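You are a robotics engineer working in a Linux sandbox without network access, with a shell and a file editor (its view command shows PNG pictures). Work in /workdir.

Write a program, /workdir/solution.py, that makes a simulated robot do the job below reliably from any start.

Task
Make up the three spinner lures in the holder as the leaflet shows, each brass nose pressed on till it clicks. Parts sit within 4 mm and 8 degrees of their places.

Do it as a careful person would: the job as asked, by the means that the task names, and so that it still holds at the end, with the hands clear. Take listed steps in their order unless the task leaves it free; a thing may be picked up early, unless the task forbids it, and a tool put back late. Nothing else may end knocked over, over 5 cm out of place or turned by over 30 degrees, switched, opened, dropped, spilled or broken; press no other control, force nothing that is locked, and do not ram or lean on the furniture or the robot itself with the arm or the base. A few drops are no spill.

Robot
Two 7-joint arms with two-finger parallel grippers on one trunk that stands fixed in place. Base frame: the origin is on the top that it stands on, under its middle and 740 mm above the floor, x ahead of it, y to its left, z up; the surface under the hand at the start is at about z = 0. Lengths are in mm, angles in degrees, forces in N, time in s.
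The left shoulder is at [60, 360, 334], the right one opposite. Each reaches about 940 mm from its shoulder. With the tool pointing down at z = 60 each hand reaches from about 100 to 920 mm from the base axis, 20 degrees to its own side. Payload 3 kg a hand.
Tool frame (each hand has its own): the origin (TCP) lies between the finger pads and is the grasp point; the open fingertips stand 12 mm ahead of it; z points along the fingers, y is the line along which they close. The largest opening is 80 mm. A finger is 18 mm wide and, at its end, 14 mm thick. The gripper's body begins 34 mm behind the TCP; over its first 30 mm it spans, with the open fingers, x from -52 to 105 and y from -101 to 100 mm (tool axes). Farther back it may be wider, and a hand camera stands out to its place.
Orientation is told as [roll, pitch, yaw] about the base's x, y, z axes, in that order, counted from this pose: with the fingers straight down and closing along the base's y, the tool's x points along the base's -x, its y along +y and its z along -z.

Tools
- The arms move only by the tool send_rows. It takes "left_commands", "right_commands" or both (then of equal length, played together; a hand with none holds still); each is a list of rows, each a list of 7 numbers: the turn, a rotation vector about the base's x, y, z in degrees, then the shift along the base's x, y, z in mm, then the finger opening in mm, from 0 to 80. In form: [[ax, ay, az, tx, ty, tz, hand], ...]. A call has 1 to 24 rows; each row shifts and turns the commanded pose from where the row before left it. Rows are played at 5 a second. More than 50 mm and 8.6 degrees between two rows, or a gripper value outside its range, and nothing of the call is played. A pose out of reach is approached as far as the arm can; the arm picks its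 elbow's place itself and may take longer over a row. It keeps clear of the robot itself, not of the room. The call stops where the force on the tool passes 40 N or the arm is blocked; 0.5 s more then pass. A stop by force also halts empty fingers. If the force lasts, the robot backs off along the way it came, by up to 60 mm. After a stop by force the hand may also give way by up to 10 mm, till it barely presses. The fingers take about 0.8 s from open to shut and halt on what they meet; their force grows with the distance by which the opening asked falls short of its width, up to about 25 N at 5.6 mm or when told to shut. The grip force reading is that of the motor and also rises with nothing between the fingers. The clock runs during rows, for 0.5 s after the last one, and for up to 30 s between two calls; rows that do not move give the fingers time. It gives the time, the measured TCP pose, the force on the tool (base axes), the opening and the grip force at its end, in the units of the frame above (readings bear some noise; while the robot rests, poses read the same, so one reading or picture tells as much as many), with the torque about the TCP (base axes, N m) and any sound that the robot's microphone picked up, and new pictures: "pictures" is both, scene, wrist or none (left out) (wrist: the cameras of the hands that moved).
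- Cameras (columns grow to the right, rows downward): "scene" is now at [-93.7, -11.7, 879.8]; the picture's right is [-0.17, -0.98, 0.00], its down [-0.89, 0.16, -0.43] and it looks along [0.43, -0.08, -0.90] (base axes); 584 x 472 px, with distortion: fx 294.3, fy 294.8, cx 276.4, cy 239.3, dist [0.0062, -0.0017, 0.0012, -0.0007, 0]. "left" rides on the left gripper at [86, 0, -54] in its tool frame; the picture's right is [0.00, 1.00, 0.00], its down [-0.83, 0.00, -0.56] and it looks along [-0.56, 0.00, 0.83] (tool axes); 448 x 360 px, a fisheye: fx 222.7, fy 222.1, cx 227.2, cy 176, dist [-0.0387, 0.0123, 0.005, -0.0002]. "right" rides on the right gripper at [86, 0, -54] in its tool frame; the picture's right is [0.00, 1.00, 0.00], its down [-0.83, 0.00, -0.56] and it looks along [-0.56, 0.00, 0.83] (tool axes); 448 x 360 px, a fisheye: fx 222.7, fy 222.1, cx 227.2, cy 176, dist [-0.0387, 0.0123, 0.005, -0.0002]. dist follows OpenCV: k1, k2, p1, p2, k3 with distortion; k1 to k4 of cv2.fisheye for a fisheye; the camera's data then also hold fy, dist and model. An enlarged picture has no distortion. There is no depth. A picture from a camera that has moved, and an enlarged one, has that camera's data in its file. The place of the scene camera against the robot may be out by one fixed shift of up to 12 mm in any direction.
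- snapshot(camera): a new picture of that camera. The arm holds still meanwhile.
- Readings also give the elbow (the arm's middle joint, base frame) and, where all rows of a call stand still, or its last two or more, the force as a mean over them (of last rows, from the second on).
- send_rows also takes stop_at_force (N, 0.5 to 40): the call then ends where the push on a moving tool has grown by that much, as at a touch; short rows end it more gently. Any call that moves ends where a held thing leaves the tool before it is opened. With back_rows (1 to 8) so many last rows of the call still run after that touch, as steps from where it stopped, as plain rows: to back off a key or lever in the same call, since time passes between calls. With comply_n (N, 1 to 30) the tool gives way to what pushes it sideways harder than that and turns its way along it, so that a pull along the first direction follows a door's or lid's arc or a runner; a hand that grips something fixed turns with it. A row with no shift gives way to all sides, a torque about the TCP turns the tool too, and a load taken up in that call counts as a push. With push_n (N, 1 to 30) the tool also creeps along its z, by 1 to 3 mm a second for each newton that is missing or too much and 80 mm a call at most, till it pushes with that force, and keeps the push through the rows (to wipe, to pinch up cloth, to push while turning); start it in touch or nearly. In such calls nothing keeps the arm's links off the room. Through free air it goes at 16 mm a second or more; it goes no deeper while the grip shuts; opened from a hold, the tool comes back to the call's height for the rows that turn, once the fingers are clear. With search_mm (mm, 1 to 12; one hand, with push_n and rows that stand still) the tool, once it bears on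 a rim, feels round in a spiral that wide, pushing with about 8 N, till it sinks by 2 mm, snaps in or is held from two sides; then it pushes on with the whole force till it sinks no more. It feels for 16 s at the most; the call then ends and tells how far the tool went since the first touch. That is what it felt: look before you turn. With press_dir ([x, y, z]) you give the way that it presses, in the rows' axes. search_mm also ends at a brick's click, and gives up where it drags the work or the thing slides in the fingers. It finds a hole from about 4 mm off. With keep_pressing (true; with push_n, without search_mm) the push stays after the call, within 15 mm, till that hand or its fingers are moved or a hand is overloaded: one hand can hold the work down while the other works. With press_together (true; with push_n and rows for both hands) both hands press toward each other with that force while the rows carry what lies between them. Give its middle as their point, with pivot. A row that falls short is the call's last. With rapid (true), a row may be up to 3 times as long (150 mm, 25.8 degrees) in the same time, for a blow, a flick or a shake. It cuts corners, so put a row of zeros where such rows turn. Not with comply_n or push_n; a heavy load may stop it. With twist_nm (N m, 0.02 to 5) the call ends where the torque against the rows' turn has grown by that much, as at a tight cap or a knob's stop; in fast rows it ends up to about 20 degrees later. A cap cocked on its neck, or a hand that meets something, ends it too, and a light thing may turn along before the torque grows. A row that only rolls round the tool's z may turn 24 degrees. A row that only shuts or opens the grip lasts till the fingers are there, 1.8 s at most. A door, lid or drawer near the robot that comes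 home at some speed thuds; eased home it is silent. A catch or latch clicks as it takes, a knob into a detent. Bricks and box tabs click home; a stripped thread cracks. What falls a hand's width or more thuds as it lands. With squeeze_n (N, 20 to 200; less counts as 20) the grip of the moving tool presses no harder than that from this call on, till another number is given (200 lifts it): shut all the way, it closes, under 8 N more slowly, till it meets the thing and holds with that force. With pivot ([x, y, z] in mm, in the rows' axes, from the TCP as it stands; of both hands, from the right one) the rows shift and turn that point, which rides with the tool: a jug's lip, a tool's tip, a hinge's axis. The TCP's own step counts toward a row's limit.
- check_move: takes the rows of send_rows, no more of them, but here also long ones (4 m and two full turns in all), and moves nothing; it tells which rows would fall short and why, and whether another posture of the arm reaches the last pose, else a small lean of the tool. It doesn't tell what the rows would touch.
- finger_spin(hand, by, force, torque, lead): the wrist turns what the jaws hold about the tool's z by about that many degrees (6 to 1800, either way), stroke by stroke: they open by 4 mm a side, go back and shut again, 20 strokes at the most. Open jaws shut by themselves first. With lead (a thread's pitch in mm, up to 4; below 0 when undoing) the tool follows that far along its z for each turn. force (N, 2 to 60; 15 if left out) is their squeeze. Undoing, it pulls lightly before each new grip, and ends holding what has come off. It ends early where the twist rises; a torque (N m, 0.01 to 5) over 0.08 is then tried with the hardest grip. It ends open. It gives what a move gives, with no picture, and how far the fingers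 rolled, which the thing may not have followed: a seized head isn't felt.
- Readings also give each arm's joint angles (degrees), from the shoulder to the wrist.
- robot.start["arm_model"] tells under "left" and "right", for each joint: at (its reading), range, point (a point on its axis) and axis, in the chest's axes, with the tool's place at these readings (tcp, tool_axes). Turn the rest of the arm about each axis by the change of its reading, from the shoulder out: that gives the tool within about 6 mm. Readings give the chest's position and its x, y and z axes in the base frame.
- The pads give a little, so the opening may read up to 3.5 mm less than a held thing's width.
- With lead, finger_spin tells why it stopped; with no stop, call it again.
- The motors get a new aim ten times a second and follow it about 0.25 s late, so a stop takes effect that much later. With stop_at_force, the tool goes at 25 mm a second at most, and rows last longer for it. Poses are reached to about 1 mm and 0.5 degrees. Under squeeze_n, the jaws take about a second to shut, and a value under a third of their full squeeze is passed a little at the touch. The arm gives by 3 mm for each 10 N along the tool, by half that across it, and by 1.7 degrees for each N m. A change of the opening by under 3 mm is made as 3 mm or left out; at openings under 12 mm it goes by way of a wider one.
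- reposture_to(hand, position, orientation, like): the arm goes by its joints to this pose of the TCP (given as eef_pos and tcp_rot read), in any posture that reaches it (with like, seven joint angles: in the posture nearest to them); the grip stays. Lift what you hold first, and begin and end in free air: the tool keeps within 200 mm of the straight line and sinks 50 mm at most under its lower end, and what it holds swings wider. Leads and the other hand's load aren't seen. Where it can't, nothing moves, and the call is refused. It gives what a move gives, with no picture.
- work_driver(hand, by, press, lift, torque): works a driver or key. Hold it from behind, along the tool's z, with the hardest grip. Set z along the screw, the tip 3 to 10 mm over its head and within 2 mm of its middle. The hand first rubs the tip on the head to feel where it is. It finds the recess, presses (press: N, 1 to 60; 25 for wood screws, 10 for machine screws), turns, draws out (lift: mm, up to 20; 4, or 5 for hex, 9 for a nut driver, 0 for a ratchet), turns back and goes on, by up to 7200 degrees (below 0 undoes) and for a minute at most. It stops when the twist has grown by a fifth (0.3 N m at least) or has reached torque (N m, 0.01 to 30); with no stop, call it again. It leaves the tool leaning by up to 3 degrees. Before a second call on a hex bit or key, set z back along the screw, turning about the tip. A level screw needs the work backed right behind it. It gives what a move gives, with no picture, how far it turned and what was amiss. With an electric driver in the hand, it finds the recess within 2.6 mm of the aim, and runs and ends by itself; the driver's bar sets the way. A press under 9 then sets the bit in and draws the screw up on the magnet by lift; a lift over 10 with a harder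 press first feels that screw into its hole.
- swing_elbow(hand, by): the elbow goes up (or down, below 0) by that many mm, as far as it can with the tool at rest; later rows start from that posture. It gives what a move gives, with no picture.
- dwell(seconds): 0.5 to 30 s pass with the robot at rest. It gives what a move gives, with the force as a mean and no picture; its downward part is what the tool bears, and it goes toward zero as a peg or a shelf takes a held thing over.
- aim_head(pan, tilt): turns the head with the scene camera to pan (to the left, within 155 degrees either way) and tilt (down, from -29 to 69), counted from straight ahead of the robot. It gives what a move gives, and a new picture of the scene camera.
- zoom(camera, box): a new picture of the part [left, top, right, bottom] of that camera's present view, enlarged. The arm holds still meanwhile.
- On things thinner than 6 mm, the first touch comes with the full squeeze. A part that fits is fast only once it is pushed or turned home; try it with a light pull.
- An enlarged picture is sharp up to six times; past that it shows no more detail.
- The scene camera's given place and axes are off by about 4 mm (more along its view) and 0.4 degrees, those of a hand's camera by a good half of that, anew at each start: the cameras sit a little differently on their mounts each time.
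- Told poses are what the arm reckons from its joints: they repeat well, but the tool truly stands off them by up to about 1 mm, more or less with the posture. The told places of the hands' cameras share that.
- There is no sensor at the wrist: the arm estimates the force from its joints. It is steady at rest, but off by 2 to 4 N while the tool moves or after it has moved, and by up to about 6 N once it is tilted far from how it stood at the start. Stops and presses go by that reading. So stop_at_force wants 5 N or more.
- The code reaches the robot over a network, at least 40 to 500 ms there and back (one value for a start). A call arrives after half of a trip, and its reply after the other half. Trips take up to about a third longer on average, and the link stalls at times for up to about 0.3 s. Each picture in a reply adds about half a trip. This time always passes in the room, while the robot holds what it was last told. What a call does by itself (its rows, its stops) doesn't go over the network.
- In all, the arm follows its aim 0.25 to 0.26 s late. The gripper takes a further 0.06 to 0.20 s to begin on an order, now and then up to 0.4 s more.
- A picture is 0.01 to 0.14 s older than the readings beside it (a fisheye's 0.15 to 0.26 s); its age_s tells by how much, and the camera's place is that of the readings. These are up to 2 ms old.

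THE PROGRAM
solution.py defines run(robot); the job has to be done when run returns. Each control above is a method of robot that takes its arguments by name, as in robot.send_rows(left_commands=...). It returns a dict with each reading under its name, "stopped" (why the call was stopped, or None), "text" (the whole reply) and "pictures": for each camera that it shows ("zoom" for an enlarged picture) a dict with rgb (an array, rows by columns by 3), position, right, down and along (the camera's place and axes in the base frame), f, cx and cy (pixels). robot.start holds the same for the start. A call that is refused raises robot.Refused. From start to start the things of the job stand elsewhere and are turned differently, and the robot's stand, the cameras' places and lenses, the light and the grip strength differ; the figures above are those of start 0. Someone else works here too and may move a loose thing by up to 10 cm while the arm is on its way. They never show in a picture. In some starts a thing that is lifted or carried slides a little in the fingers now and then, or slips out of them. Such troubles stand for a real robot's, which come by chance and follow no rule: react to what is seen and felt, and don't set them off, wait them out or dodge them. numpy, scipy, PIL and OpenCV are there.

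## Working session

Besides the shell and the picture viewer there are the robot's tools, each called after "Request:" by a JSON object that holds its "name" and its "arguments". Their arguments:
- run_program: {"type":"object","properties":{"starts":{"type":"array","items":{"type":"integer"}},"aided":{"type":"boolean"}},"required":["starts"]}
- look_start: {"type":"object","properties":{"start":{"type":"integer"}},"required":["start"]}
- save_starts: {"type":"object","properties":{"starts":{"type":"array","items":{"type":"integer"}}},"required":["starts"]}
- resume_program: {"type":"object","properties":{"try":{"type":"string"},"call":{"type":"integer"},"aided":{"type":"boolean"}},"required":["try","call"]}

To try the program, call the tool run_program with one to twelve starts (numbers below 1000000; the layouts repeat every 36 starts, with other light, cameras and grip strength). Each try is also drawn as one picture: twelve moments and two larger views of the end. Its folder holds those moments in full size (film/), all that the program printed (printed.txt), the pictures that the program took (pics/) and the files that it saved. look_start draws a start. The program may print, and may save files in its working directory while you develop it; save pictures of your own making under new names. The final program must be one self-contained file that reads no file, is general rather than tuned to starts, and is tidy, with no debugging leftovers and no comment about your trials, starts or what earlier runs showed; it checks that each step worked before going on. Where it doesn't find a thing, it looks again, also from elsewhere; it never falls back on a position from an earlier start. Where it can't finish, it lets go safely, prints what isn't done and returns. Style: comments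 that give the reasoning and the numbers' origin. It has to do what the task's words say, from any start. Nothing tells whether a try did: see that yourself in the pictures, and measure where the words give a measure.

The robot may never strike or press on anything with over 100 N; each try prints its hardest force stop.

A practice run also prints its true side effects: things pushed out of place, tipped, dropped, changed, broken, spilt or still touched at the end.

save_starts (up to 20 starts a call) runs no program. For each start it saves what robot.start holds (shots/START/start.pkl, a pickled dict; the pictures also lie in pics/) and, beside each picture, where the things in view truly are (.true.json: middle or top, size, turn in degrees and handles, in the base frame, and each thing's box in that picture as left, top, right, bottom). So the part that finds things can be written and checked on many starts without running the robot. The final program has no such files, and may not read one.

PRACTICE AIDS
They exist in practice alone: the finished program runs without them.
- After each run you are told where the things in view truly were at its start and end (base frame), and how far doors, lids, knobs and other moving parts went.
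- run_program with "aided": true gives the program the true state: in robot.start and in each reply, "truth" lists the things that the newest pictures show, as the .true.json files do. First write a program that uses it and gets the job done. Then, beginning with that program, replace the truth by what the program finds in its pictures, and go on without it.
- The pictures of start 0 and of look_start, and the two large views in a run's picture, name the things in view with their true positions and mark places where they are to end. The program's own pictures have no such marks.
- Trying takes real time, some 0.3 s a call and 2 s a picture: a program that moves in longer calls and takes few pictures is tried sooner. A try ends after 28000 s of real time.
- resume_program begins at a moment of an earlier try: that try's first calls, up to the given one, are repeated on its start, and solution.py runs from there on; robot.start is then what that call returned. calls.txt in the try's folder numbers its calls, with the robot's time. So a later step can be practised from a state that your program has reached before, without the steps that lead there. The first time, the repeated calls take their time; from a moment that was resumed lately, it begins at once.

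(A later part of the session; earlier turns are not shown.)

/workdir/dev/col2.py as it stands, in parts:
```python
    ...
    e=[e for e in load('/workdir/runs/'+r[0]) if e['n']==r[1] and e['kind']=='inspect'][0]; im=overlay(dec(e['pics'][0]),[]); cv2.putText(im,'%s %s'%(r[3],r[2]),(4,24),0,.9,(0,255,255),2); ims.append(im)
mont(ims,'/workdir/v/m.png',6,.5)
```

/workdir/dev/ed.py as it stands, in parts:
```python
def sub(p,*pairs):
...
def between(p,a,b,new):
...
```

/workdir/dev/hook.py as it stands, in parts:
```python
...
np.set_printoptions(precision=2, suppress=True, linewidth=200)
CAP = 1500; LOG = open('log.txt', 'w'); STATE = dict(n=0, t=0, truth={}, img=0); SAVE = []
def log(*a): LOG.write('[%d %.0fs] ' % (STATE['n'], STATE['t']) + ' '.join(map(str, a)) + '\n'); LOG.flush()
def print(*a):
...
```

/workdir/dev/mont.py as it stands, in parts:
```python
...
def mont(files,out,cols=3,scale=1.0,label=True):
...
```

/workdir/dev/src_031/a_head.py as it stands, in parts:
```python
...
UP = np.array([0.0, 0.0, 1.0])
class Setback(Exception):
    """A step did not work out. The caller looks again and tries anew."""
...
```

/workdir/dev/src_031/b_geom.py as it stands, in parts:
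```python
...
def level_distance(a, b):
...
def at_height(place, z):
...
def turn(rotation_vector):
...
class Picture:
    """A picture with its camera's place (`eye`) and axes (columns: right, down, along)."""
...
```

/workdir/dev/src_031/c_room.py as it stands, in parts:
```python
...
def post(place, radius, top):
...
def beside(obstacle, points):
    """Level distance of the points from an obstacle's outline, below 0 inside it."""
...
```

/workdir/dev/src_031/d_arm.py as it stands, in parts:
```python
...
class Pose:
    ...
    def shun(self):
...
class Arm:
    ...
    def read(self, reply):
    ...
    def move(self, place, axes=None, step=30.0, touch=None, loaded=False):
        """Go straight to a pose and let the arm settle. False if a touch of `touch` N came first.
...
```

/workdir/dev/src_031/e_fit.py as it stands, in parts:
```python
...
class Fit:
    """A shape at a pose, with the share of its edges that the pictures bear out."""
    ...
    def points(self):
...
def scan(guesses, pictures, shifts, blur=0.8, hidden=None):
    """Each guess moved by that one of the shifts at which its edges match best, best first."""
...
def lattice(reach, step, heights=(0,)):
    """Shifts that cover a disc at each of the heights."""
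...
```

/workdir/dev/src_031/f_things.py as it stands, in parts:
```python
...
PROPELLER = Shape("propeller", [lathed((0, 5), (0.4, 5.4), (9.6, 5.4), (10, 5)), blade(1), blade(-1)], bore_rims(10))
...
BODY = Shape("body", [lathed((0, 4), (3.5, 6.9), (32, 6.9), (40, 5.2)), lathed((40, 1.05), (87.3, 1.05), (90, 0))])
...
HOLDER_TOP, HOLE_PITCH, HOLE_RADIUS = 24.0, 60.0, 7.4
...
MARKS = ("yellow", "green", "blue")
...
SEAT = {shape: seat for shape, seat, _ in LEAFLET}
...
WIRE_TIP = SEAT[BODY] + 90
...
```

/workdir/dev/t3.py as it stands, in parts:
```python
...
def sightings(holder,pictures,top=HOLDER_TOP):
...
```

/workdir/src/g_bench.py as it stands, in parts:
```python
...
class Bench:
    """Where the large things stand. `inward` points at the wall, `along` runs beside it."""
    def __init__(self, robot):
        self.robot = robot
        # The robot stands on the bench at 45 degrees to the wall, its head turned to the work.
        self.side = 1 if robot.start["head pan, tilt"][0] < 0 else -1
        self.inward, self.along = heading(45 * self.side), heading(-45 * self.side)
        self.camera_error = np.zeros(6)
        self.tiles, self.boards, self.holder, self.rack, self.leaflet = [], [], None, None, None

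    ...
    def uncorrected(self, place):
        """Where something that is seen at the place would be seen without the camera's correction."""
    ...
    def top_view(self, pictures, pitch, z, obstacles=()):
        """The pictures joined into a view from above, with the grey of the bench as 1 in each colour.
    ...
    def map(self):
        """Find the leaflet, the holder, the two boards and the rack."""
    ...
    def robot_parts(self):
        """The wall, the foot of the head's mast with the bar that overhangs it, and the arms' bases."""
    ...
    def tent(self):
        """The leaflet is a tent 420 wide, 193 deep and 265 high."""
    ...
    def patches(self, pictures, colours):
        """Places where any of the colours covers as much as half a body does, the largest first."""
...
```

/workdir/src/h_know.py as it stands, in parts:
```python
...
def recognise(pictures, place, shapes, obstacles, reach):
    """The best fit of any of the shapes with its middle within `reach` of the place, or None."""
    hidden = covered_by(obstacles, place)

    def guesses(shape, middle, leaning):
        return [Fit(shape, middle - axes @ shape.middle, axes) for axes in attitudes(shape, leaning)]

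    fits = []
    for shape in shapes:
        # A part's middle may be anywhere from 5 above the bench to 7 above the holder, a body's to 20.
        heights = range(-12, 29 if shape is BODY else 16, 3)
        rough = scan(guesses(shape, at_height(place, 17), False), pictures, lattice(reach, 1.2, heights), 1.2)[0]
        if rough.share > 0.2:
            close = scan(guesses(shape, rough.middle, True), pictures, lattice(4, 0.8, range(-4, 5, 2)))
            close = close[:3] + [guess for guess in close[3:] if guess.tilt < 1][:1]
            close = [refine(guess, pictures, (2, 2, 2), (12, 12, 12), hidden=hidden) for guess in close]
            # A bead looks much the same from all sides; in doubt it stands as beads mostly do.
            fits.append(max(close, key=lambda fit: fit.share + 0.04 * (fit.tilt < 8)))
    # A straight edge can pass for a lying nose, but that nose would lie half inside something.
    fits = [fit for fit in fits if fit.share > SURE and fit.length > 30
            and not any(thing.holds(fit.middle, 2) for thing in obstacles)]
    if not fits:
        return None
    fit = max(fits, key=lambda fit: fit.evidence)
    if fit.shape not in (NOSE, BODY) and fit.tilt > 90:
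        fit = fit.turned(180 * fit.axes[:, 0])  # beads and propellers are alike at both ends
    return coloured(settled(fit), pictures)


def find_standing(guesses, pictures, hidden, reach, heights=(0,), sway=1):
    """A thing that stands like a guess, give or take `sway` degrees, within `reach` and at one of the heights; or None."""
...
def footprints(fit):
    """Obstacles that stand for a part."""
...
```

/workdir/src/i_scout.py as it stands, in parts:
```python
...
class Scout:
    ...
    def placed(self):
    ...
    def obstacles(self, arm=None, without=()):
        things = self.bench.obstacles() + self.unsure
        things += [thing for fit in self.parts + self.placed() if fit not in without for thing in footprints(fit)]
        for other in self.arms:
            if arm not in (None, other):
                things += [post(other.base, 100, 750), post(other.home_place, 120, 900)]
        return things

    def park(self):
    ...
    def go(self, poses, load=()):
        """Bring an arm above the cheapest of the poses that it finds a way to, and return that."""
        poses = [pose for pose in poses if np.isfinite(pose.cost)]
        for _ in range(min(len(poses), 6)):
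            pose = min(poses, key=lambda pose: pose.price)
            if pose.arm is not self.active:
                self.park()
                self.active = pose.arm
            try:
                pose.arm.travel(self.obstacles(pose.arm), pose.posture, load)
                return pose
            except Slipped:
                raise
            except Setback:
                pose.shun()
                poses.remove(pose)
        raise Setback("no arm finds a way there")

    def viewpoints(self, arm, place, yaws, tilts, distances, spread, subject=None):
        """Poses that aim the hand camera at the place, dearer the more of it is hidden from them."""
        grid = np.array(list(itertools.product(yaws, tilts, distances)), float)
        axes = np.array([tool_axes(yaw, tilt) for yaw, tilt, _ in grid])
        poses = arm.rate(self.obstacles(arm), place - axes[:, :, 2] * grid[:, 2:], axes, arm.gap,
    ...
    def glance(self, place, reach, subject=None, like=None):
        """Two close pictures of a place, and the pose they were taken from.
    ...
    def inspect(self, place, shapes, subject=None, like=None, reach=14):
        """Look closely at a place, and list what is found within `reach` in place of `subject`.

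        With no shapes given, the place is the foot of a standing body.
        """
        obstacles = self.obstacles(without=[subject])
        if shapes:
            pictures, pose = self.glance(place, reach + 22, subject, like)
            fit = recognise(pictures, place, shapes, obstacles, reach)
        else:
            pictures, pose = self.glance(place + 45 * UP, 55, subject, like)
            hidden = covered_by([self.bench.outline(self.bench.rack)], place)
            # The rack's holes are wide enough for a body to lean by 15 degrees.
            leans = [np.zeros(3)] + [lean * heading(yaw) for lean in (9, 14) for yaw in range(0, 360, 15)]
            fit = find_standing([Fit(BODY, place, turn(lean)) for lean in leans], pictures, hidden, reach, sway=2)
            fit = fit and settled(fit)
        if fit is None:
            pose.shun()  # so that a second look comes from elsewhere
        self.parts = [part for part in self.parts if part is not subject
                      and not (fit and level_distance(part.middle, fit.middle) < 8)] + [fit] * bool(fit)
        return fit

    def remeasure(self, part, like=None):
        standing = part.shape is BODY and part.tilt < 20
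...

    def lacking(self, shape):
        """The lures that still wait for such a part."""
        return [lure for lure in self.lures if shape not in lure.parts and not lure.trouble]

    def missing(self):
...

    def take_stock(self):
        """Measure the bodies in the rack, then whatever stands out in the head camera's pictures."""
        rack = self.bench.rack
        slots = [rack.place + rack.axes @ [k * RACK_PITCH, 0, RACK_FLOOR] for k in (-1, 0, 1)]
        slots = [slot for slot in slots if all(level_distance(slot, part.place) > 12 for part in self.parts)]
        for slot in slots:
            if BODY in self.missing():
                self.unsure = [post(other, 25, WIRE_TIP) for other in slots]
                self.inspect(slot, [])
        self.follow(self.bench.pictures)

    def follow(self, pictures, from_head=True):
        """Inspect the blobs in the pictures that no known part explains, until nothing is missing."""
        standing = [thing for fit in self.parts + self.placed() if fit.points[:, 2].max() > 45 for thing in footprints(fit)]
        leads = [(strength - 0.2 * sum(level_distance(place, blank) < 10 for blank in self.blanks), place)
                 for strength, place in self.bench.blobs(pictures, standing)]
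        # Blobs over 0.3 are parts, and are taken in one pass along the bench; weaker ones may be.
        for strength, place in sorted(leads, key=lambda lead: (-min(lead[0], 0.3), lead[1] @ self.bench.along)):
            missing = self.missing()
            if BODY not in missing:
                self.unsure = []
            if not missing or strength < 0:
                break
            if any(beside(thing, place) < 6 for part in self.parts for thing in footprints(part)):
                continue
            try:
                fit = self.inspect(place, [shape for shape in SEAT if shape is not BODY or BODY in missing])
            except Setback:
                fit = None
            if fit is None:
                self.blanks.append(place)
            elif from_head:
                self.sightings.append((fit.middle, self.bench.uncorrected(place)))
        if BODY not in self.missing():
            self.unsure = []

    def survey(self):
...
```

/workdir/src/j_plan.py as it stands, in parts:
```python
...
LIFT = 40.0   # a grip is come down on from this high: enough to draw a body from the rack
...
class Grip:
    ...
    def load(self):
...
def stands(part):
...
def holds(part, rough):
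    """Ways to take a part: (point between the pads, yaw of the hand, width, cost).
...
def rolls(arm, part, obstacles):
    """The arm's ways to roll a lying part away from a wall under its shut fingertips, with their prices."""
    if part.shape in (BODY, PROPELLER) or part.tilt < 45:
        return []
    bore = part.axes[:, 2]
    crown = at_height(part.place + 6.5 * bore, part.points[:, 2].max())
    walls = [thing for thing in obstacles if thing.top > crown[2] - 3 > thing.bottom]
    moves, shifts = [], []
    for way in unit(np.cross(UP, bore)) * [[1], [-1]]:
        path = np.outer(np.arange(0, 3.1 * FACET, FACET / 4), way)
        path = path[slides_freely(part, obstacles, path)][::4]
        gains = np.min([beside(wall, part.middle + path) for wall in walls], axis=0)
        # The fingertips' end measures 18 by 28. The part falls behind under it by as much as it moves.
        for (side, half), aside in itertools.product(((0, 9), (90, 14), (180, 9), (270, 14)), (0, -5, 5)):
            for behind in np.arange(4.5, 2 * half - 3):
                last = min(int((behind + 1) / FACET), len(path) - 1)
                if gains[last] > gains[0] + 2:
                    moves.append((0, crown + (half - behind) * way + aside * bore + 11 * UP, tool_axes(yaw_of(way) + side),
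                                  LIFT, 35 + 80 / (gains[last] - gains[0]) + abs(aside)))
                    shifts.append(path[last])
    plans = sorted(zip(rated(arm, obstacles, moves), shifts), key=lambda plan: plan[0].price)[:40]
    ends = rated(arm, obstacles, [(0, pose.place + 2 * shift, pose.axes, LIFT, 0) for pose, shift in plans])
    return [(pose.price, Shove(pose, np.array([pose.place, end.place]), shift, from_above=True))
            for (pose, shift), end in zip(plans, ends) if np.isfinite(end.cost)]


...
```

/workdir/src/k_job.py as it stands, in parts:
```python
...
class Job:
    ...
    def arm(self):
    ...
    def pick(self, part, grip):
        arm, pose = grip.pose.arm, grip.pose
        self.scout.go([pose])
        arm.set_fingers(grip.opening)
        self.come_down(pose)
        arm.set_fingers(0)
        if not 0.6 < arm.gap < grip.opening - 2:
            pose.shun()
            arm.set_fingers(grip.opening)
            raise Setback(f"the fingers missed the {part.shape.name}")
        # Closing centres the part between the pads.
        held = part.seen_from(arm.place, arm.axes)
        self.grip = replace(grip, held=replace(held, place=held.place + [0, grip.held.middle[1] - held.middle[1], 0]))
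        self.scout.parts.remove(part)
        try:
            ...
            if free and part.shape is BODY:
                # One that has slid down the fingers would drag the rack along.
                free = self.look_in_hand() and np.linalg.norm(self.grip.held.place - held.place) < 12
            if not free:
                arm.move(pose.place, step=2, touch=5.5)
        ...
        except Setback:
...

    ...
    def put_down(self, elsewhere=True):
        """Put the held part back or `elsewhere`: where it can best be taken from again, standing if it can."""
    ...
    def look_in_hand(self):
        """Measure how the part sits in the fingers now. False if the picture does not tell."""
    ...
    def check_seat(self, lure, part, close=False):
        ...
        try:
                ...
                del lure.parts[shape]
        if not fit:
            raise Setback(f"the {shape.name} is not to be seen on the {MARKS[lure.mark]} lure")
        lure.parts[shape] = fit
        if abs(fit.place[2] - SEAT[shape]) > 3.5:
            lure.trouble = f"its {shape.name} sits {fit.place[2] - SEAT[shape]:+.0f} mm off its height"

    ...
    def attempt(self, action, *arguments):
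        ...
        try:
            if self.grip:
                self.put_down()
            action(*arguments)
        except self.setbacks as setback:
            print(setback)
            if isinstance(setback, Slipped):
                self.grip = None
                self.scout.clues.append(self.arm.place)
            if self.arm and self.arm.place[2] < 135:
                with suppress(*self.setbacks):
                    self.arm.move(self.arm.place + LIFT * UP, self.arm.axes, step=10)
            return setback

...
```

```bash
cd /workdir; cp -r src dev/src_034; python - <<'EOF'
exec(open('/workdir/dev/ed.py').read())
sub('i_scout.py',
("""        things = self.bench.obstacles() + self.unsure
        things += [thing for fit in self.parts + self.placed() if fit not in without for thing in footprints(fit)]
        for other in self.arms:
            if arm not in (None, other):
                things += [post(other.base, 100, 750), post(other.home_place, 120, 900)]
        return things
""",
"""        \"\"\"All that is known to stand about and, for an arm, all else that it must keep clear of.\"\"\"
        things = self.bench.obstacles()
        things += [thing for fit in self.parts + self.placed() if fit not in without for thing in footprints(fit)]
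        if arm:
            other, = set(self.arms) - {arm}
            things += [*self.unsure, post(other.base, 100, 750), post(other.home_place, 120, 900)]
        return things
"""),
("""            except Setback:
                pose.shun()
                poses.remove(pose)
        raise Setback("no arm finds a way there")
""",
"""            except Setback:
                pose.shun()
                poses.remove(pose)
                if "force" in (pose.arm.stopped or ""):
                    # Something that is not on the map stands here, and the next way may meet it too.
                    pose.arm.move(pose.arm.place + 60 * UP, step=10)
                    raise
        raise Setback("no arm finds a way there")
"""),
("""            pictures, pose = self.glance(place, reach + 22, subject, like)
""",
"""            # Only its wire tells which way round a body lies.
            pictures, pose = self.glance(place, reach + (60 if BODY in shapes else 22), subject, like)
"""),
("""            fit = find_standing([Fit(BODY, place, turn(lean)) for lean in leans], pictures, hidden, reach, sway=2)
""",
"""            guesses = [Fit(BODY, place, turn(lean)) for lean in leans] + [subject] * bool(subject)
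            fit = find_standing(guesses, pictures, hidden, reach, sway=2)
"""),
("""        for slot in slots:
            if BODY in self.missing():
                self.unsure = [post(other, 25, WIRE_TIP) for other in slots]
                self.inspect(slot, [])
        self.follow(self.bench.pictures)
""",
"""        self.unsure += [post(slot, 25, WIRE_TIP) for slot in slots]
        for slot in slots:
            if BODY in self.missing():
                self.inspect(slot, [])
        self.follow(self.bench.pictures)

    def follow_colours(self, pictures):
        \"\"\"A body outside the rack is too large and too streaky for a blob, but its colour gives it away.\"\"\"
        known = [part.colour for part in self.parts if part.shape is BODY]
        colours = [MARKS[lure.mark] for lure in self.lacking(BODY) if MARKS[lure.mark] not in known]
        for place in self.bench.patches(pictures, colours)[:3] if BODY in self.missing() else ():
            if BODY in self.missing() and all(level_distance(place, fit.middle) > 12 for fit in self.parts + self.placed()):
                with suppress(Setback):
                    self.inspect(place, [BODY], reach=26)
        if BODY not in self.missing():
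            self.unsure = []
"""),
("""        standing = [thing for fit in self.parts + self.placed() if fit.points[:, 2].max() > 45 for thing in footprints(fit)]
""",
"""        self.follow_colours(pictures)
        standing = [thing for fit in self.parts + self.placed() if fit.points[:, 2].max() > 45 for thing in footprints(fit)]
"""),
("""            missing = self.missing()
            if BODY not in missing:
                self.unsure = []
            if not missing or strength < 0:
                break
""",
"""            if strength < 0 or self.missing() in ([], [BODY]):
                break
"""),
("""                fit = self.inspect(place, [shape for shape in SEAT if shape is not BODY or BODY in missing])
""",
"""                fit = self.inspect(place, [shape for shape in SEAT if shape is not BODY])
"""),
("""                self.sightings.append((fit.middle, self.bench.uncorrected(place)))
        if BODY not in self.missing():
            self.unsure = []
""",
"""                self.sightings.append((fit.middle, self.bench.uncorrected(place)))
"""),
("""    def lacking(self, shape):
""",
"""    def lose(self, shape, place):
        \"\"\"Note that a part has got away at the place. A body may land upright, even on the holder.\"\"\"
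        self.clues.append(place)
        if shape is BODY:
            self.unsure.append(post(place, 100, HOLDER_TOP + 95))

    def lacking(self, shape):
"""),
)
sub('k_job.py',
("""                # One that has slid down the fingers would drag the rack along.
                free = self.look_in_hand() and np.linalg.norm(self.grip.held.place - held.place) < 12
""",
"""                # One that has slid down the fingers would drag the rack along.
                free = self.look_in_hand() and np.linalg.norm(self.grip.held.place - held.place) < 12 or not stands(part)
"""),
("""            if isinstance(setback, Slipped):
                self.grip = None
                self.scout.clues.append(self.arm.place)
            if self.arm and self.arm.place[2] < 135:
                with suppress(*self.setbacks):
                    self.arm.move(self.arm.place + LIFT * UP, self.arm.axes, step=10)
""",
"""            if isinstance(setback, Slipped) and self.grip:
                self.scout.lose(self.grip.held.shape, self.arm.place)
                self.grip = None
            if self.arm and self.arm.place[2] < 135:
                with suppress(*self.setbacks):
                    z = max([self.arm.place[2] + LIFT] + [thing.top + 30 for thing in self.scout.unsure])
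                    self.arm.move(at_height(self.arm.place, z), self.arm.axes, step=10)
"""),
("""        if not fit:
            raise Setback(f"the {shape.name} is not to be seen on""",
"""        if not fit:
            if close:
                self.scout.lose(shape, lure.hole)
            raise Setback(f"the {shape.name} is not to be seen on"""),
)
sub('j_plan.py',
("""    if part.shape in (BODY, PROPELLER) or part.tilt < 45:
        return []
    bore = part.axes[:, 2]
    crown = at_height(part.place + 6.5 * bore, part.points[:, 2].max())
""",
"""    if part.shape is PROPELLER or part.tilt < (85 if part.shape is BODY else 45):
        return []
    bore = part.axes[:, 2]
    crown = at_height(part.place + (18 if part.shape is BODY else 6.5) * bore, part.points[:, 2].max())
"""))
EOF
grep -n "unsure" src/*.py
```

```text
src/i_scout.py:29:        self.unsure = []     # obstacles for bodies that may stand about unmeasured
src/i_scout.py:43:            things += [*self.unsure, post(other.base, 100, 750), post(other.home_place, 120, 900)]
src/i_scout.py:116:        self.unsure = [block(bench.rack.place, yaw_of(bench.rack.axes[:, 0]), 2 * RACK_PITCH, 0, WIRE_TIP, 20)]
src/i_scout.py:202:                self.unsure.append(post(part.place, 30, WIRE_TIP))
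src/i_scout.py:211:            self.unsure.append(post(place, 100, HOLDER_TOP + 95))
src/i_scout.py:225:        self.unsure += [post(slot, 25, WIRE_TIP) for slot in slots]
src/i_scout.py:240:            self.unsure = []
src/k_job.py:483:                    z = max([self.arm.place[2] + LIFT] + [thing.top + 30 for thing in self.scout.unsure])
```

```bash
cd /workdir; python - <<'EOF'
exec(open('/workdir/dev/ed.py').read())
sub('i_scout.py',
("""                      and not (fit and level_distance(part.middle, fit.middle) < 8)] + [fit] * bool(fit)
        return fit
""",
"""                      and not (fit and level_distance(part.middle, fit.middle) < 8)] + [fit] * bool(fit)
        self.count_bodies()
        return fit
"""),
("""                    self.inspect(place, [BODY], reach=26)
        if BODY not in self.missing():
            self.unsure = []
""",
"""                    self.inspect(place, [BODY], reach=26)
"""),
("""        self.unsure += [post(slot, 25, WIRE_TIP) for slot in slots]
        for slot in slots:
            if BODY in self.missing():
                self.inspect(slot, [])
""",
"""        self.unsure += [post(slot, 25, WIRE_TIP) for slot in slots if BODY in self.missing()]
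        for slot in slots:
            if BODY in self.missing():
                self.inspect(slot, [])
"""),
("""    def take_stock(self):
""",
"""    def count_bodies(self):
        if BODY not in self.missing():
            self.unsure = []

    def take_stock(self):
"""))
sub('k_job.py',
("""        try:
            if self.grip:
                self.put_down()
""",
"""        self.scout.count_bodies()
        try:
            if self.grip:
                self.put_down()
"""))
EOF
cat > dev/t_patch.py <<'EOF'
exec(open('/workdir/dev/lib.py').read())
def pic(run,n):
    j=json.load(open(f'/workdir/runs/{run}/pics/{n:03d}_zoom.json')); j['rgb']=cv2.imread(f'/workdir/runs/{run}/pics/{n:03d}_zoom.png')[...,::-1]; return Picture(j)
for run,side in (('033_start253',1),('033_start254',-1),('033_start252',1)):
    ns=sorted(int(os.path.basename(f).split('_')[0]) for f in glob.glob(f'/workdir/runs/{run}/pics/*_zoom.png'))
    print(run,len(ns))
    eyes=[(n,json.load(open(f'/workdir/runs/{run}/pics/{n:03d}_zoom.json'))['position']) for n in ns]
    print([n for n,e in eyes if e[2]>800]); print([n for n,e in eyes if 200<e[2]<800 and n>150])
EOF
python dev/t_patch.py
```

```text
033_start253 141
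[13, 14, 15, 16, 17, 18, 19, 20, 357, 358, 359, 360, 361, 362, 363, 364, 502, 503, 504, 505, 506, 507, 508, 509, 521, 522, 523, 524, 525, 526, 527, 528]
[198, 262, 453]
033_start254 415
[11, 12, 13, 14, 15, 16, 17, 18, 268, 269, 270, 271, 272, 273, 274, 275, 706, 707, 708, 709, 710, 711, 712, 713, 1002, 1003, 1004, 1005, 1006, 1007, 1008, 1009, 1335, 1336, 1337, 1338, 1339, 1340, 1341, 1342]
[192, 297, 299, 318, 320, 339, 389, 413, 439, 496, 498, 525, 575, 577, 580, 582, 597, 605, 607, 631, 634, 643, 668, 681, 685, 687, 695, 726, 728, 746, 767, 791, 793, 840, 842, 851, 871, 883, 926, 928, 930, 941, 944, 947, 952, 959, 969, 971, 974, 979, 981, 998, 1023, 1025, 1045, 1047, 1052, 1054, 1100, 1111, 1155, 1157, 1170, 1173, 1176, 1178, 1184, 1187, 1202, 1208, 1210, 1212, 1217, 1220, 1229, 1299, 1310, 1315, 1317, 1325, 1347, 1349, 1370, 1372, 1378, 1380, 1386, 1388, 1394, 1396, 1427, 1429, 1448, 1450, 1474, 1476, 1481, 1483, 1497, 1499, 1506, 1508, 1518, 1520, 1530, 1532, 1541, 1543, 1552, 1554, 1563, 1565]
033_start252 399
[12, 13, 14, 15, 16, 17, 18, 19, 529, 530, 531, 532, 533, 534, 535, 536, 1321, 1322, 1323, 1324, 1325, 1326, 1327, 1328]
[200, 296, 404, 519, 584, 596, 631, 659, 726, 843, 846, 848, 863, 865, 873, 875, 883, 885, 893, 895, 918, 920, 972, 974, 977, 979, 999, 1016, 1018, 1043, 1045, 1052, 1111, 1113, 1116, 1122, 1126, 1128, 1194, 1234, 1236, 1288, 1301, 1305, 1344, 1346, 1351, 1356, 1358, 1361, 1370, 1391, 1416, 1424, 1426, 1429, 1431, 1475, 1477, 1497, 1499, 1504, 1506, 1542, 1556, 1558]
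```

```bash
cd /workdir; cat > dev/t_patch.py <<'EOF'
exec(open('/workdir/dev/lib.py').read())
def pic(run,n):
    j=json.load(open(f'/workdir/runs/{run}/pics/{n:03d}_zoom.json')); j['rgb']=cv2.imread(f'/workdir/runs/{run}/pics/{n:03d}_zoom.png')[...,::-1]; return Picture(j)
class R:
    def __init__(s,side): s.start={'head pan, tilt':[-side,0]}
ims=[]
for run,side,head,sweeps,heads in (('033_start253',1,13,[198,262,453],[357,502]),('033_start254',-1,11,[192],[268,1335]),('033_start252',1,12,[200,296,404],[529])):
    b=Bench(R(side)); b.tiles=[pic(run,head+k) for k in range(8)]; b.map()
    for name,pics in [(n,[pic(run,n)]) for n in sweeps]+[(n,[pic(run,n+k) for k in range(8)]) for n in heads]:
        print(run,name)
        for c in MARKS:
            P=b.patches(pics,[c]); print('   ',c,[(int(p@b.inward),int(p@b.along)) for p in P])
        if len(pics)==1: ims.append(pics[0].rgb.copy())
mont(ims,'/workdir/v/m.png',4,.85)
EOF
rm -f v/m.png; python dev/t_patch.py
```

```text
033_start253 198
    yellow [(176, 459), (264, 276), (252, 544)]
    green [(208, 376)]
    blue [(208, 432)]
033_start253 262
    yellow [(70, 332)]
    green [(68, 396)]
    blue [(202, 438)]
033_start253 453
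    yellow [(88, 336), (258, 268)]
    green [(182, 394)]
    blue [(-31, 208)]
033_start253 357
    yellow [(100, 352), (290, 562), (252, 544), (262, 260), (194, 144), (250, 154), (76, 80)]
    green [(182, 430)]
    blue [(222, 452)]
033_start253 502
    yellow [(100, 352), (290, 562), (252, 544), (264, 262), (192, 144), (250, 154), (76, 80)]
    green [(186, 389)]
    blue [(-15, 386)]
033_start254 192
    yellow [(186, 376), (254, 276), (300, 380), (264, 514)]
    green [(162, 444)]
    blue [(192, 396)]
033_start254 268
    yellow [(210, 392), (34, 724), (306, 368), (268, 507), (60, 520), (258, 256), (114, 748)]
    green [(180, 447)]
    blue []
033_start254 1335
    yellow [(210, 392), (34, 724), (306, 368), (268, 507), (60, 520), (258, 256), (114, 748)]
    green [(98, 424)]
    blue []
033_start252 200
    yellow [(142, 368), (252, 210), (20, 204), (46, 467)]
    green [(218, 318)]
    blue [(218, 374)]
033_start252 296
    yellow [(152, 220), (18, 188), (242, 190)]
    green [(210, 336)]
    blue []
033_start252 404
    yellow [(90, 332), (254, 212), (20, 206), (48, 467)]
    green [(166, 402)]
    blue [(218, 374)]
033_start252 529
    yellow [(92, 343), (284, 502), (190, 784), (8, 185), (32, 466), (244, 186), (-17, 76)]
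    green [(92, 406)]
    blue []
```

View /workdir/v/m.png

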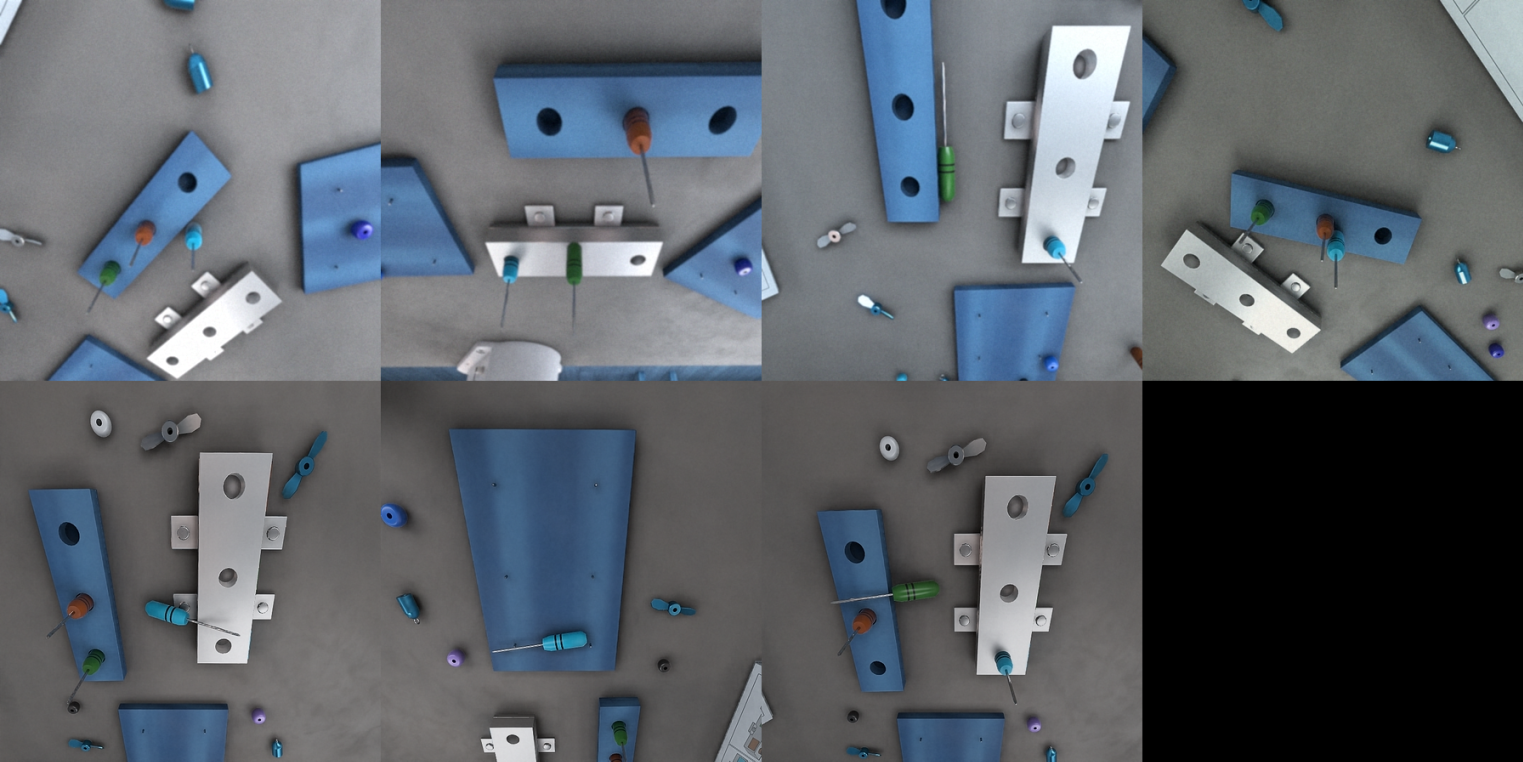

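```bash
cd /workdir; cat > dev/t_patch2.py <<'EOF'
exec(open('/workdir/dev/t_patch.py').read().split('ims=[]')[0])
ims=[]
for run,side,head,n,at in (('033_start254',-1,11,268,(190,390)),('033_start252',1,12,529,(124,186)),('033_start252',1,12,12,(212,377))):
    b=Bench(R(side)); b.tiles=[pic(run,head+k) for k in range(8)]; b.map()
    pics=[pic(run,n+k) for k in range(8)]
    view,known,points=b.top_view(pics,1.0,20,b.robot_parts()+b.tent())
    r,c=at[0]+240,at[1]+130; v=view[r-90:r+90,c-90:c+90]
    ims.append(cv2.resize(np.clip(v*110,0,255).astype(np.uint8)[...,::-1].copy(),None,fx=3,fy=3))
    h,s,_=cv2.split(cv2.cvtColor(v,cv2.COLOR_RGB2HSV)); m=np.abs(h-223)<30; print(np.sort(s[m])[::-1][[0,50,100,200,300,400]],np.median(h[m&(s>.2)]))
mont(ims,'/workdir/v/m.png',3,1)
EOF
rm -f v/m.png; python dev/t_patch2.py
```

```text
[0.66 0.57 0.41 0.04 0.04 0.04] 223.3837
[0.05 0.04 0.04 0.03 0.03 0.03] nan
[0.68 0.62 0.59 0.43 0.25 0.04] 223.45265
numpy/_core/fromnumeric.py:3860: RuntimeWarning: Mean of empty slice.
  return _methods._mean(a, axis=axis, dtype=dtype,
numpy/_core/_methods.py:144: RuntimeWarning: invalid value encountered in divide
  ret = ret.dtype.type(ret / rcount)
```

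View /workdir/v/m.png

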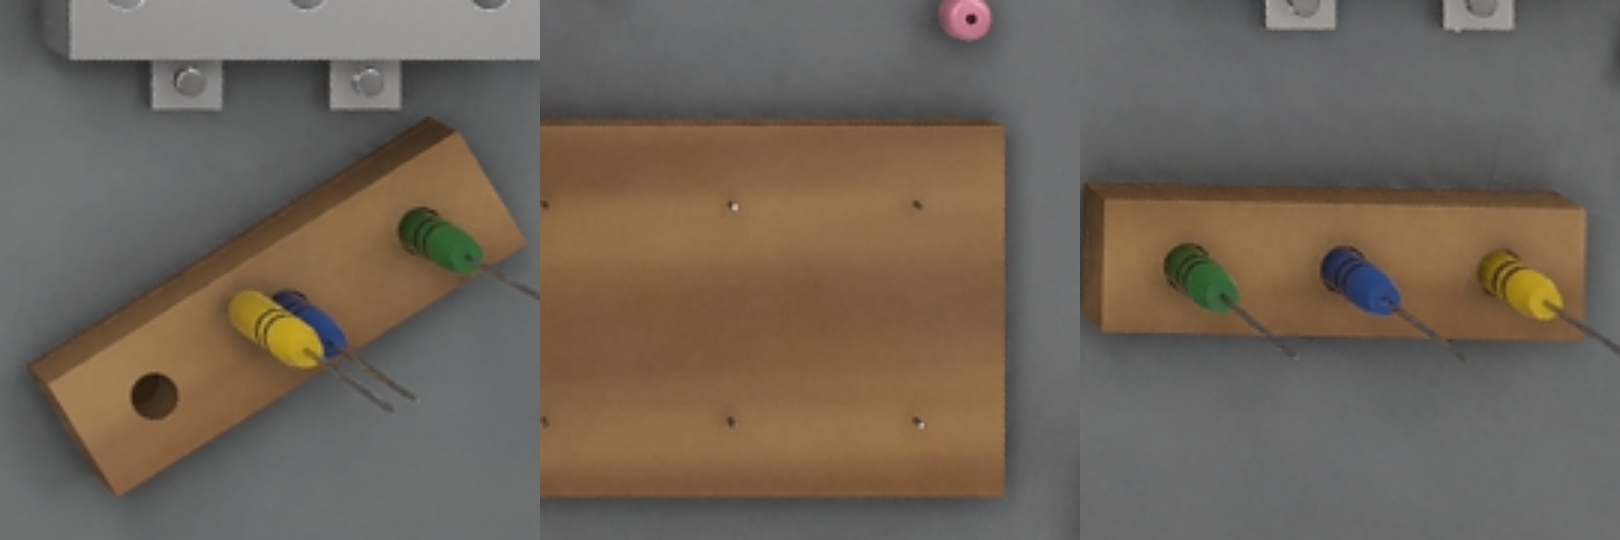

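```bash
cd /workdir; python - <<'EOF'
exec(open('/workdir/dev/ed.py').read())
sub('i_scout.py',
("""        for place in self.bench.patches(pictures, colours)[:3] if BODY in self.missing() else ():
            if BODY in self.missing() and all(level_distance(place, fit.middle) > 12 for fit in self.parts + self.placed()):
""",
"""        others = [part for part in self.parts if part.shape is not BODY]
        for place in self.bench.patches(pictures, colours)[:3] if BODY in self.missing() else ():
            if BODY in self.missing() and all(level_distance(place, part.middle) > 12 for part in others):
"""))
sub('h_know.py',
("""        heights = range(-12, 29 if shape is BODY else 16, 3)
        rough = scan(guesses(shape, at_height(place, 17), False), pictures, lattice(reach, 1.2, heights), 1.2)[0]
""",
"""        middle, shifts = at_height(place, 17), lattice(reach, 1.2, range(-12, 29 if shape is BODY else 16, 3))
        taken = np.any([thing.holds(middle + shifts, -1) for thing in obstacles if beside(thing, place) < reach], axis=0)
        rough = scan(guesses(shape, middle, False), pictures, shifts[~(taken & ~taken.all())], 1.2)[0]
"""))
EOF
grep -n "taken" -B3 -A8 src/h_know.py
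```

```text
36-    for shape in shapes:
37-        # A part's middle may be anywhere from 5 above the bench to 7 above the holder, a body's to 20.
38-        middle, shifts = at_height(place, 17), lattice(reach, 1.2, range(-12, 29 if shape is BODY else 16, 3))
39:        taken = np.any([thing.holds(middle + shifts, -1) for thing in obstacles if beside(thing, place) < reach], axis=0)
40:        rough = scan(guesses(shape, middle, False), pictures, shifts[~(taken & ~taken.all())], 1.2)[0]
41-        if rough.share > 0.2:
42-            close = scan(guesses(shape, rough.middle, True), pictures, lattice(4, 0.8, range(-4, 5, 2)))
43-            close = close[:3] + [guess for guess in close[3:] if guess.tilt < 1][:1]
44-            close = [refine(guess, pictures, (2, 2, 2), (12, 12, 12), hidden=hidden) for guess in close]
45-            # A bead looks much the same from all sides; in doubt it stands as beads mostly do.
46-            fits.append(max(close, key=lambda fit: fit.share + 0.04 * (fit.tilt < 8)))
47-    # A straight edge can pass for a lying nose, but that nose would lie half inside something.
48-    fits = [fit for fit in fits if fit.share > SURE and fit.length > 30
```

```bash
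cd /workdir; python - <<'EOF'
exec(open('/workdir/dev/ed.py').read())
between('h_know.py',"        taken = np.any(","            close = scan(guesses(shape, rough.middle",
"""        shifts = shifts[~np.any([thing.holds(middle + shifts, -1) for thing in obstacles], axis=0)]
        rough = len(shifts) and scan(guesses(shape, middle, False), pictures, shifts, 1.2)[0]
        if rough and rough.share > 0.2:
""")
EOF
sed -i 's/^CAP = 1500/CAP = 800/' dev/hook.py; ./mk.sh dev/hook.py dev/x_drop.py
```

```text
(no output)
```

Request:
{"name": "run_program", "arguments": {"starts": [252,253,254], "aided": true}}

```text
start 252: the program ran to its end; ended at 673 s after 462 calls; force stops 0; side effects: none; picture: runs/034_start252/film.png
truly, at the start (base frame, mm): yellow lure body middle [454.0, -154.0, 49.0], turned -44.0 degrees; big red bead middle [602.0, -190.0, 7.0], turned 43.0 degrees; gold propeller middle [315.0, 41.0, 5.0], turned 32.0 degrees; small black bead middle [359.0, -1.0, 6.0], turned 41.0 degrees; green lure body middle [380.0, -81.0, 49.0], turned -44.0 degrees; big orange bead middle [103.0, -70.0, 7.0], turned 78.0 degrees; silver propeller middle [441.0, -252.0, 5.0], turned -116.0 degrees; small white bead middle [477.0, -222.0, 6.0], turned 151.0 degrees; blue lure body middle [417.0, -117.0, 49.0], turned -44.0 degrees; big pink bead middle [202.0, -143.0, 7.0], turned -101.0 degrees; gold propeller middle [361.0, -307.0, 5.0], turned 105.0 degrees; brass nose middle [569.0, -155.0, 7.0], turned 32.0 degrees; brass nose middle [147.0, -130.0, 7.0], turned -33.0 degrees; brass nose middle [695.0, -426.0, 7.0], turned 179.0 degrees; leaflet middle [640.0, -13.0, 133.0], turned -45.0 degrees; bead board middle [548.0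, -350.0, 9.0], turned -45.0 degrees
truly, at the end (base frame, mm): yellow lure body middle [304.0, -177.0, 51.0], turned 33.0 degrees; big red bead middle [602.0, -190.0, 7.0], turned 43.0 degrees; gold propeller middle [315.0, 41.0, 5.0], turned 32.0 degrees; small black bead middle [359.0, -1.0, 6.0], turned 41.0 degrees; green lure body middle [347.0, -220.0, 51.0], turned 92.0 degrees; silver propeller middle [441.0, -252.0, 5.0], turned -116.0 degrees; small white bead middle [477.0, -222.0, 6.0], turned 151.0 degrees; blue lure body middle [389.0, -262.0, 51.0], turned 169.0 degrees; gold propeller middle [361.0, -307.0, 5.0], turned 105.0 degrees; brass nose middle [569.0, -155.0, 7.0], turned 32.0 degrees; brass nose middle [695.0, -426.0, 7.0], turned 179.0 degrees
the body is not in the fingers
the body is not in the fingers
the body is not in the fingers
CAP

start 253: the program ran to its end; ended at 1467 s after 801 calls; force stops 0; side effects: none; picture: runs/034_start253/film.png
truly, at the start (base frame, mm): yellow lure body middle [494.0, -199.0, 49.0], turned -45.0 degrees; big red bead middle [455.0, -350.0, 19.0], turned -17.0 degrees; gold propeller middle [105.0, -2.0, 5.0], turned 46.0 degrees; small black bead middle [172.0, -45.0, 18.0], turned 133.0 degrees; green lure body middle [420.0, -126.0, 49.0], turned -45.0 degrees; big orange bead middle [179.0, -90.0, 19.0], turned -21.0 degrees; silver propeller middle [444.0, -40.0, 5.0], turned -109.0 degrees; small white bead middle [653.0, -256.0, 6.0], turned 120.0 degrees; blue lure body middle [457.0, -163.0, 49.0], turned -45.0 degrees; big pink bead middle [486.0, -423.0, 19.0], turned -138.0 degrees; gold propeller middle [369.0, 1.0, 5.0], turned -176.0 degrees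; small yellow bead middle [281.0, 68.0, 6.0], turned 34.0 degrees; brass nose middle [601.0, -193.0, 7.0], turned 84.0 degrees; brass nose middle [237.0, 32.0, 6.0], turned 65.0 degrees; brass nose middle [566.0, -208.0, 7.0], turned 24.0 degrees; leaflet middle [668.0, -30.0, 133.0], turned -47.0 degrees
truly, at the end (base frame, mm): yellow lure body middle [365.0, -180.0, 8.0], turned -119.0 degrees; big red bead middle [455.0, -350.0, 19.0], turned -17.0 degrees; gold propeller middle [105.0, -2.0, 5.0], turned 46.0 degrees; green lure body middle [415.0, -185.0, 7.0], turned 60.0 degrees; big orange bead middle [179.0, -90.0, 19.0], turned -21.0 degrees; silver propeller middle [444.0, -40.0, 5.0], turned -109.0 degrees; small white bead middle [653.0, -256.0, 6.0], turned 120.0 degrees; blue lure body middle [148.0, -209.0, 45.0], turned 30.0 degrees; big pink bead middle [486.0, -423.0, 19.0], turned -138.0 degrees; gold propeller middle [369.0, 1.0, 5.0], turned -176.0 degrees; brass nose middle [601.0, -193.0, 7.0], turned 84.0 degrees; brass nose middle [306.0, -16.0, 6.0], turned 57.0 degrees; brass nose middle [566.0, -208.0, 7.0], turned 24.0 degrees; lure body rack middle [458.0, -163.0, 9.0], turned -44.0 degrees; bead board middle [467.0, -393.0, 9.0], turned -77.0 degrees; bead board middle [218.0, -60.0, 9.0], turned -43.0 degrees
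the body is not in the fingers
the body is no longer where it was
the body is no longer where it was
the body is not in the fingers
the body is no longer where it was
the left hand met something on its way down
the right hand met something on its way down
the left hand met something on its way down
the body is no longer where it was
the body is no longer where it was
the left hand met something on its way down
the body is no longer where it was
the body is no longer where it was
the body is not in the fingers
the blue body is nowhere to be seen
the blue body is nowhere to be seen
CAP

start 254: the program ran to its end; ended at 470 s after 309 calls; force stops 0; side effects: none; picture: runs/034_start254/film.png
truly, at the start (base frame, mm): yellow lure body middle [410.0, 89.0, 49.0], turned -103.0 degrees; big red bead middle [262.0, -62.0, 7.0], turned 144.0 degrees; gold propeller middle [559.0, 182.0, 5.0], turned 55.0 degrees; small black bead middle [569.0, 129.0, 6.0], turned -139.0 degrees; green lure body middle [433.0, 190.0, 49.0], turned -103.0 degrees; big orange bead middle [421.0, 412.0, 7.0], turned -176.0 degrees; silver propeller middle [361.0, -55.0, 5.0], turned 77.0 degrees; blue lure body middle [422.0, 140.0, 49.0], turned -103.0 degrees; big pink bead middle [305.0, -42.0, 7.0], turned 86.0 degrees; gold propeller middle [410.0, 334.0, 5.0], turned -21.0 degrees; small yellow bead middle [615.0, 455.0, 6.0], turned -115.0 degrees; brass nose middle [371.0, 7.0, 7.0], turned 29.0 degrees; brass nose middle [543.0, 493.0, 7.0], turned -69.0 degrees; brass nose middle [480.0, 45.0, 7.0], turned -105.0 degrees; leaflet middle [621.0, -10.0, 133.0], turned -131.0 degrees; bead board middle [548.0, 350.0, 9.0], turned -135.0 degrees
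truly, at the end (base frame, mm): yellow lure body middle [389.0, 262.0, 51.0], turned -50.0 degrees; big red bead middle [262.0, -62.0, 7.0], turned 144.0 degrees; gold propeller middle [559.0, 182.0, 5.0], turned 55.0 degrees; small black bead middle [569.0, 129.0, 6.0], turned -139.0 degrees; green lure body middle [408.0, 207.0, 7.0], turned -28.0 degrees; big orange bead middle [421.0, 412.0, 7.0], turned -176.0 degrees; silver propeller middle [361.0, -55.0, 5.0], turned 77.0 degrees; blue lure body middle [261.0, 171.0, 45.0], turned 142.0 degrees; big pink bead middle [305.0, -42.0, 7.0], turned 86.0 degrees; gold propeller middle [410.0, 334.0, 5.0], turned -21.0 degrees; small yellow bead middle [615.0, 455.0, 6.0], turned -115.0 degrees; brass nose middle [371.0, 7.0, 7.0], turned 29.0 degrees; brass nose middle [543.0, 493.0, 7.0], turned -69.0 degrees; brass nose middle [480.0, 45.0, 7.0], turned -105.0 degrees
the body is not in the fingers
the body is not in the fingers
no room to take the green body
no room to take the green body
the body is not in the fingers
the blue body is nowhere to be seen
the blue body is nowhere to be seen
CAP
```

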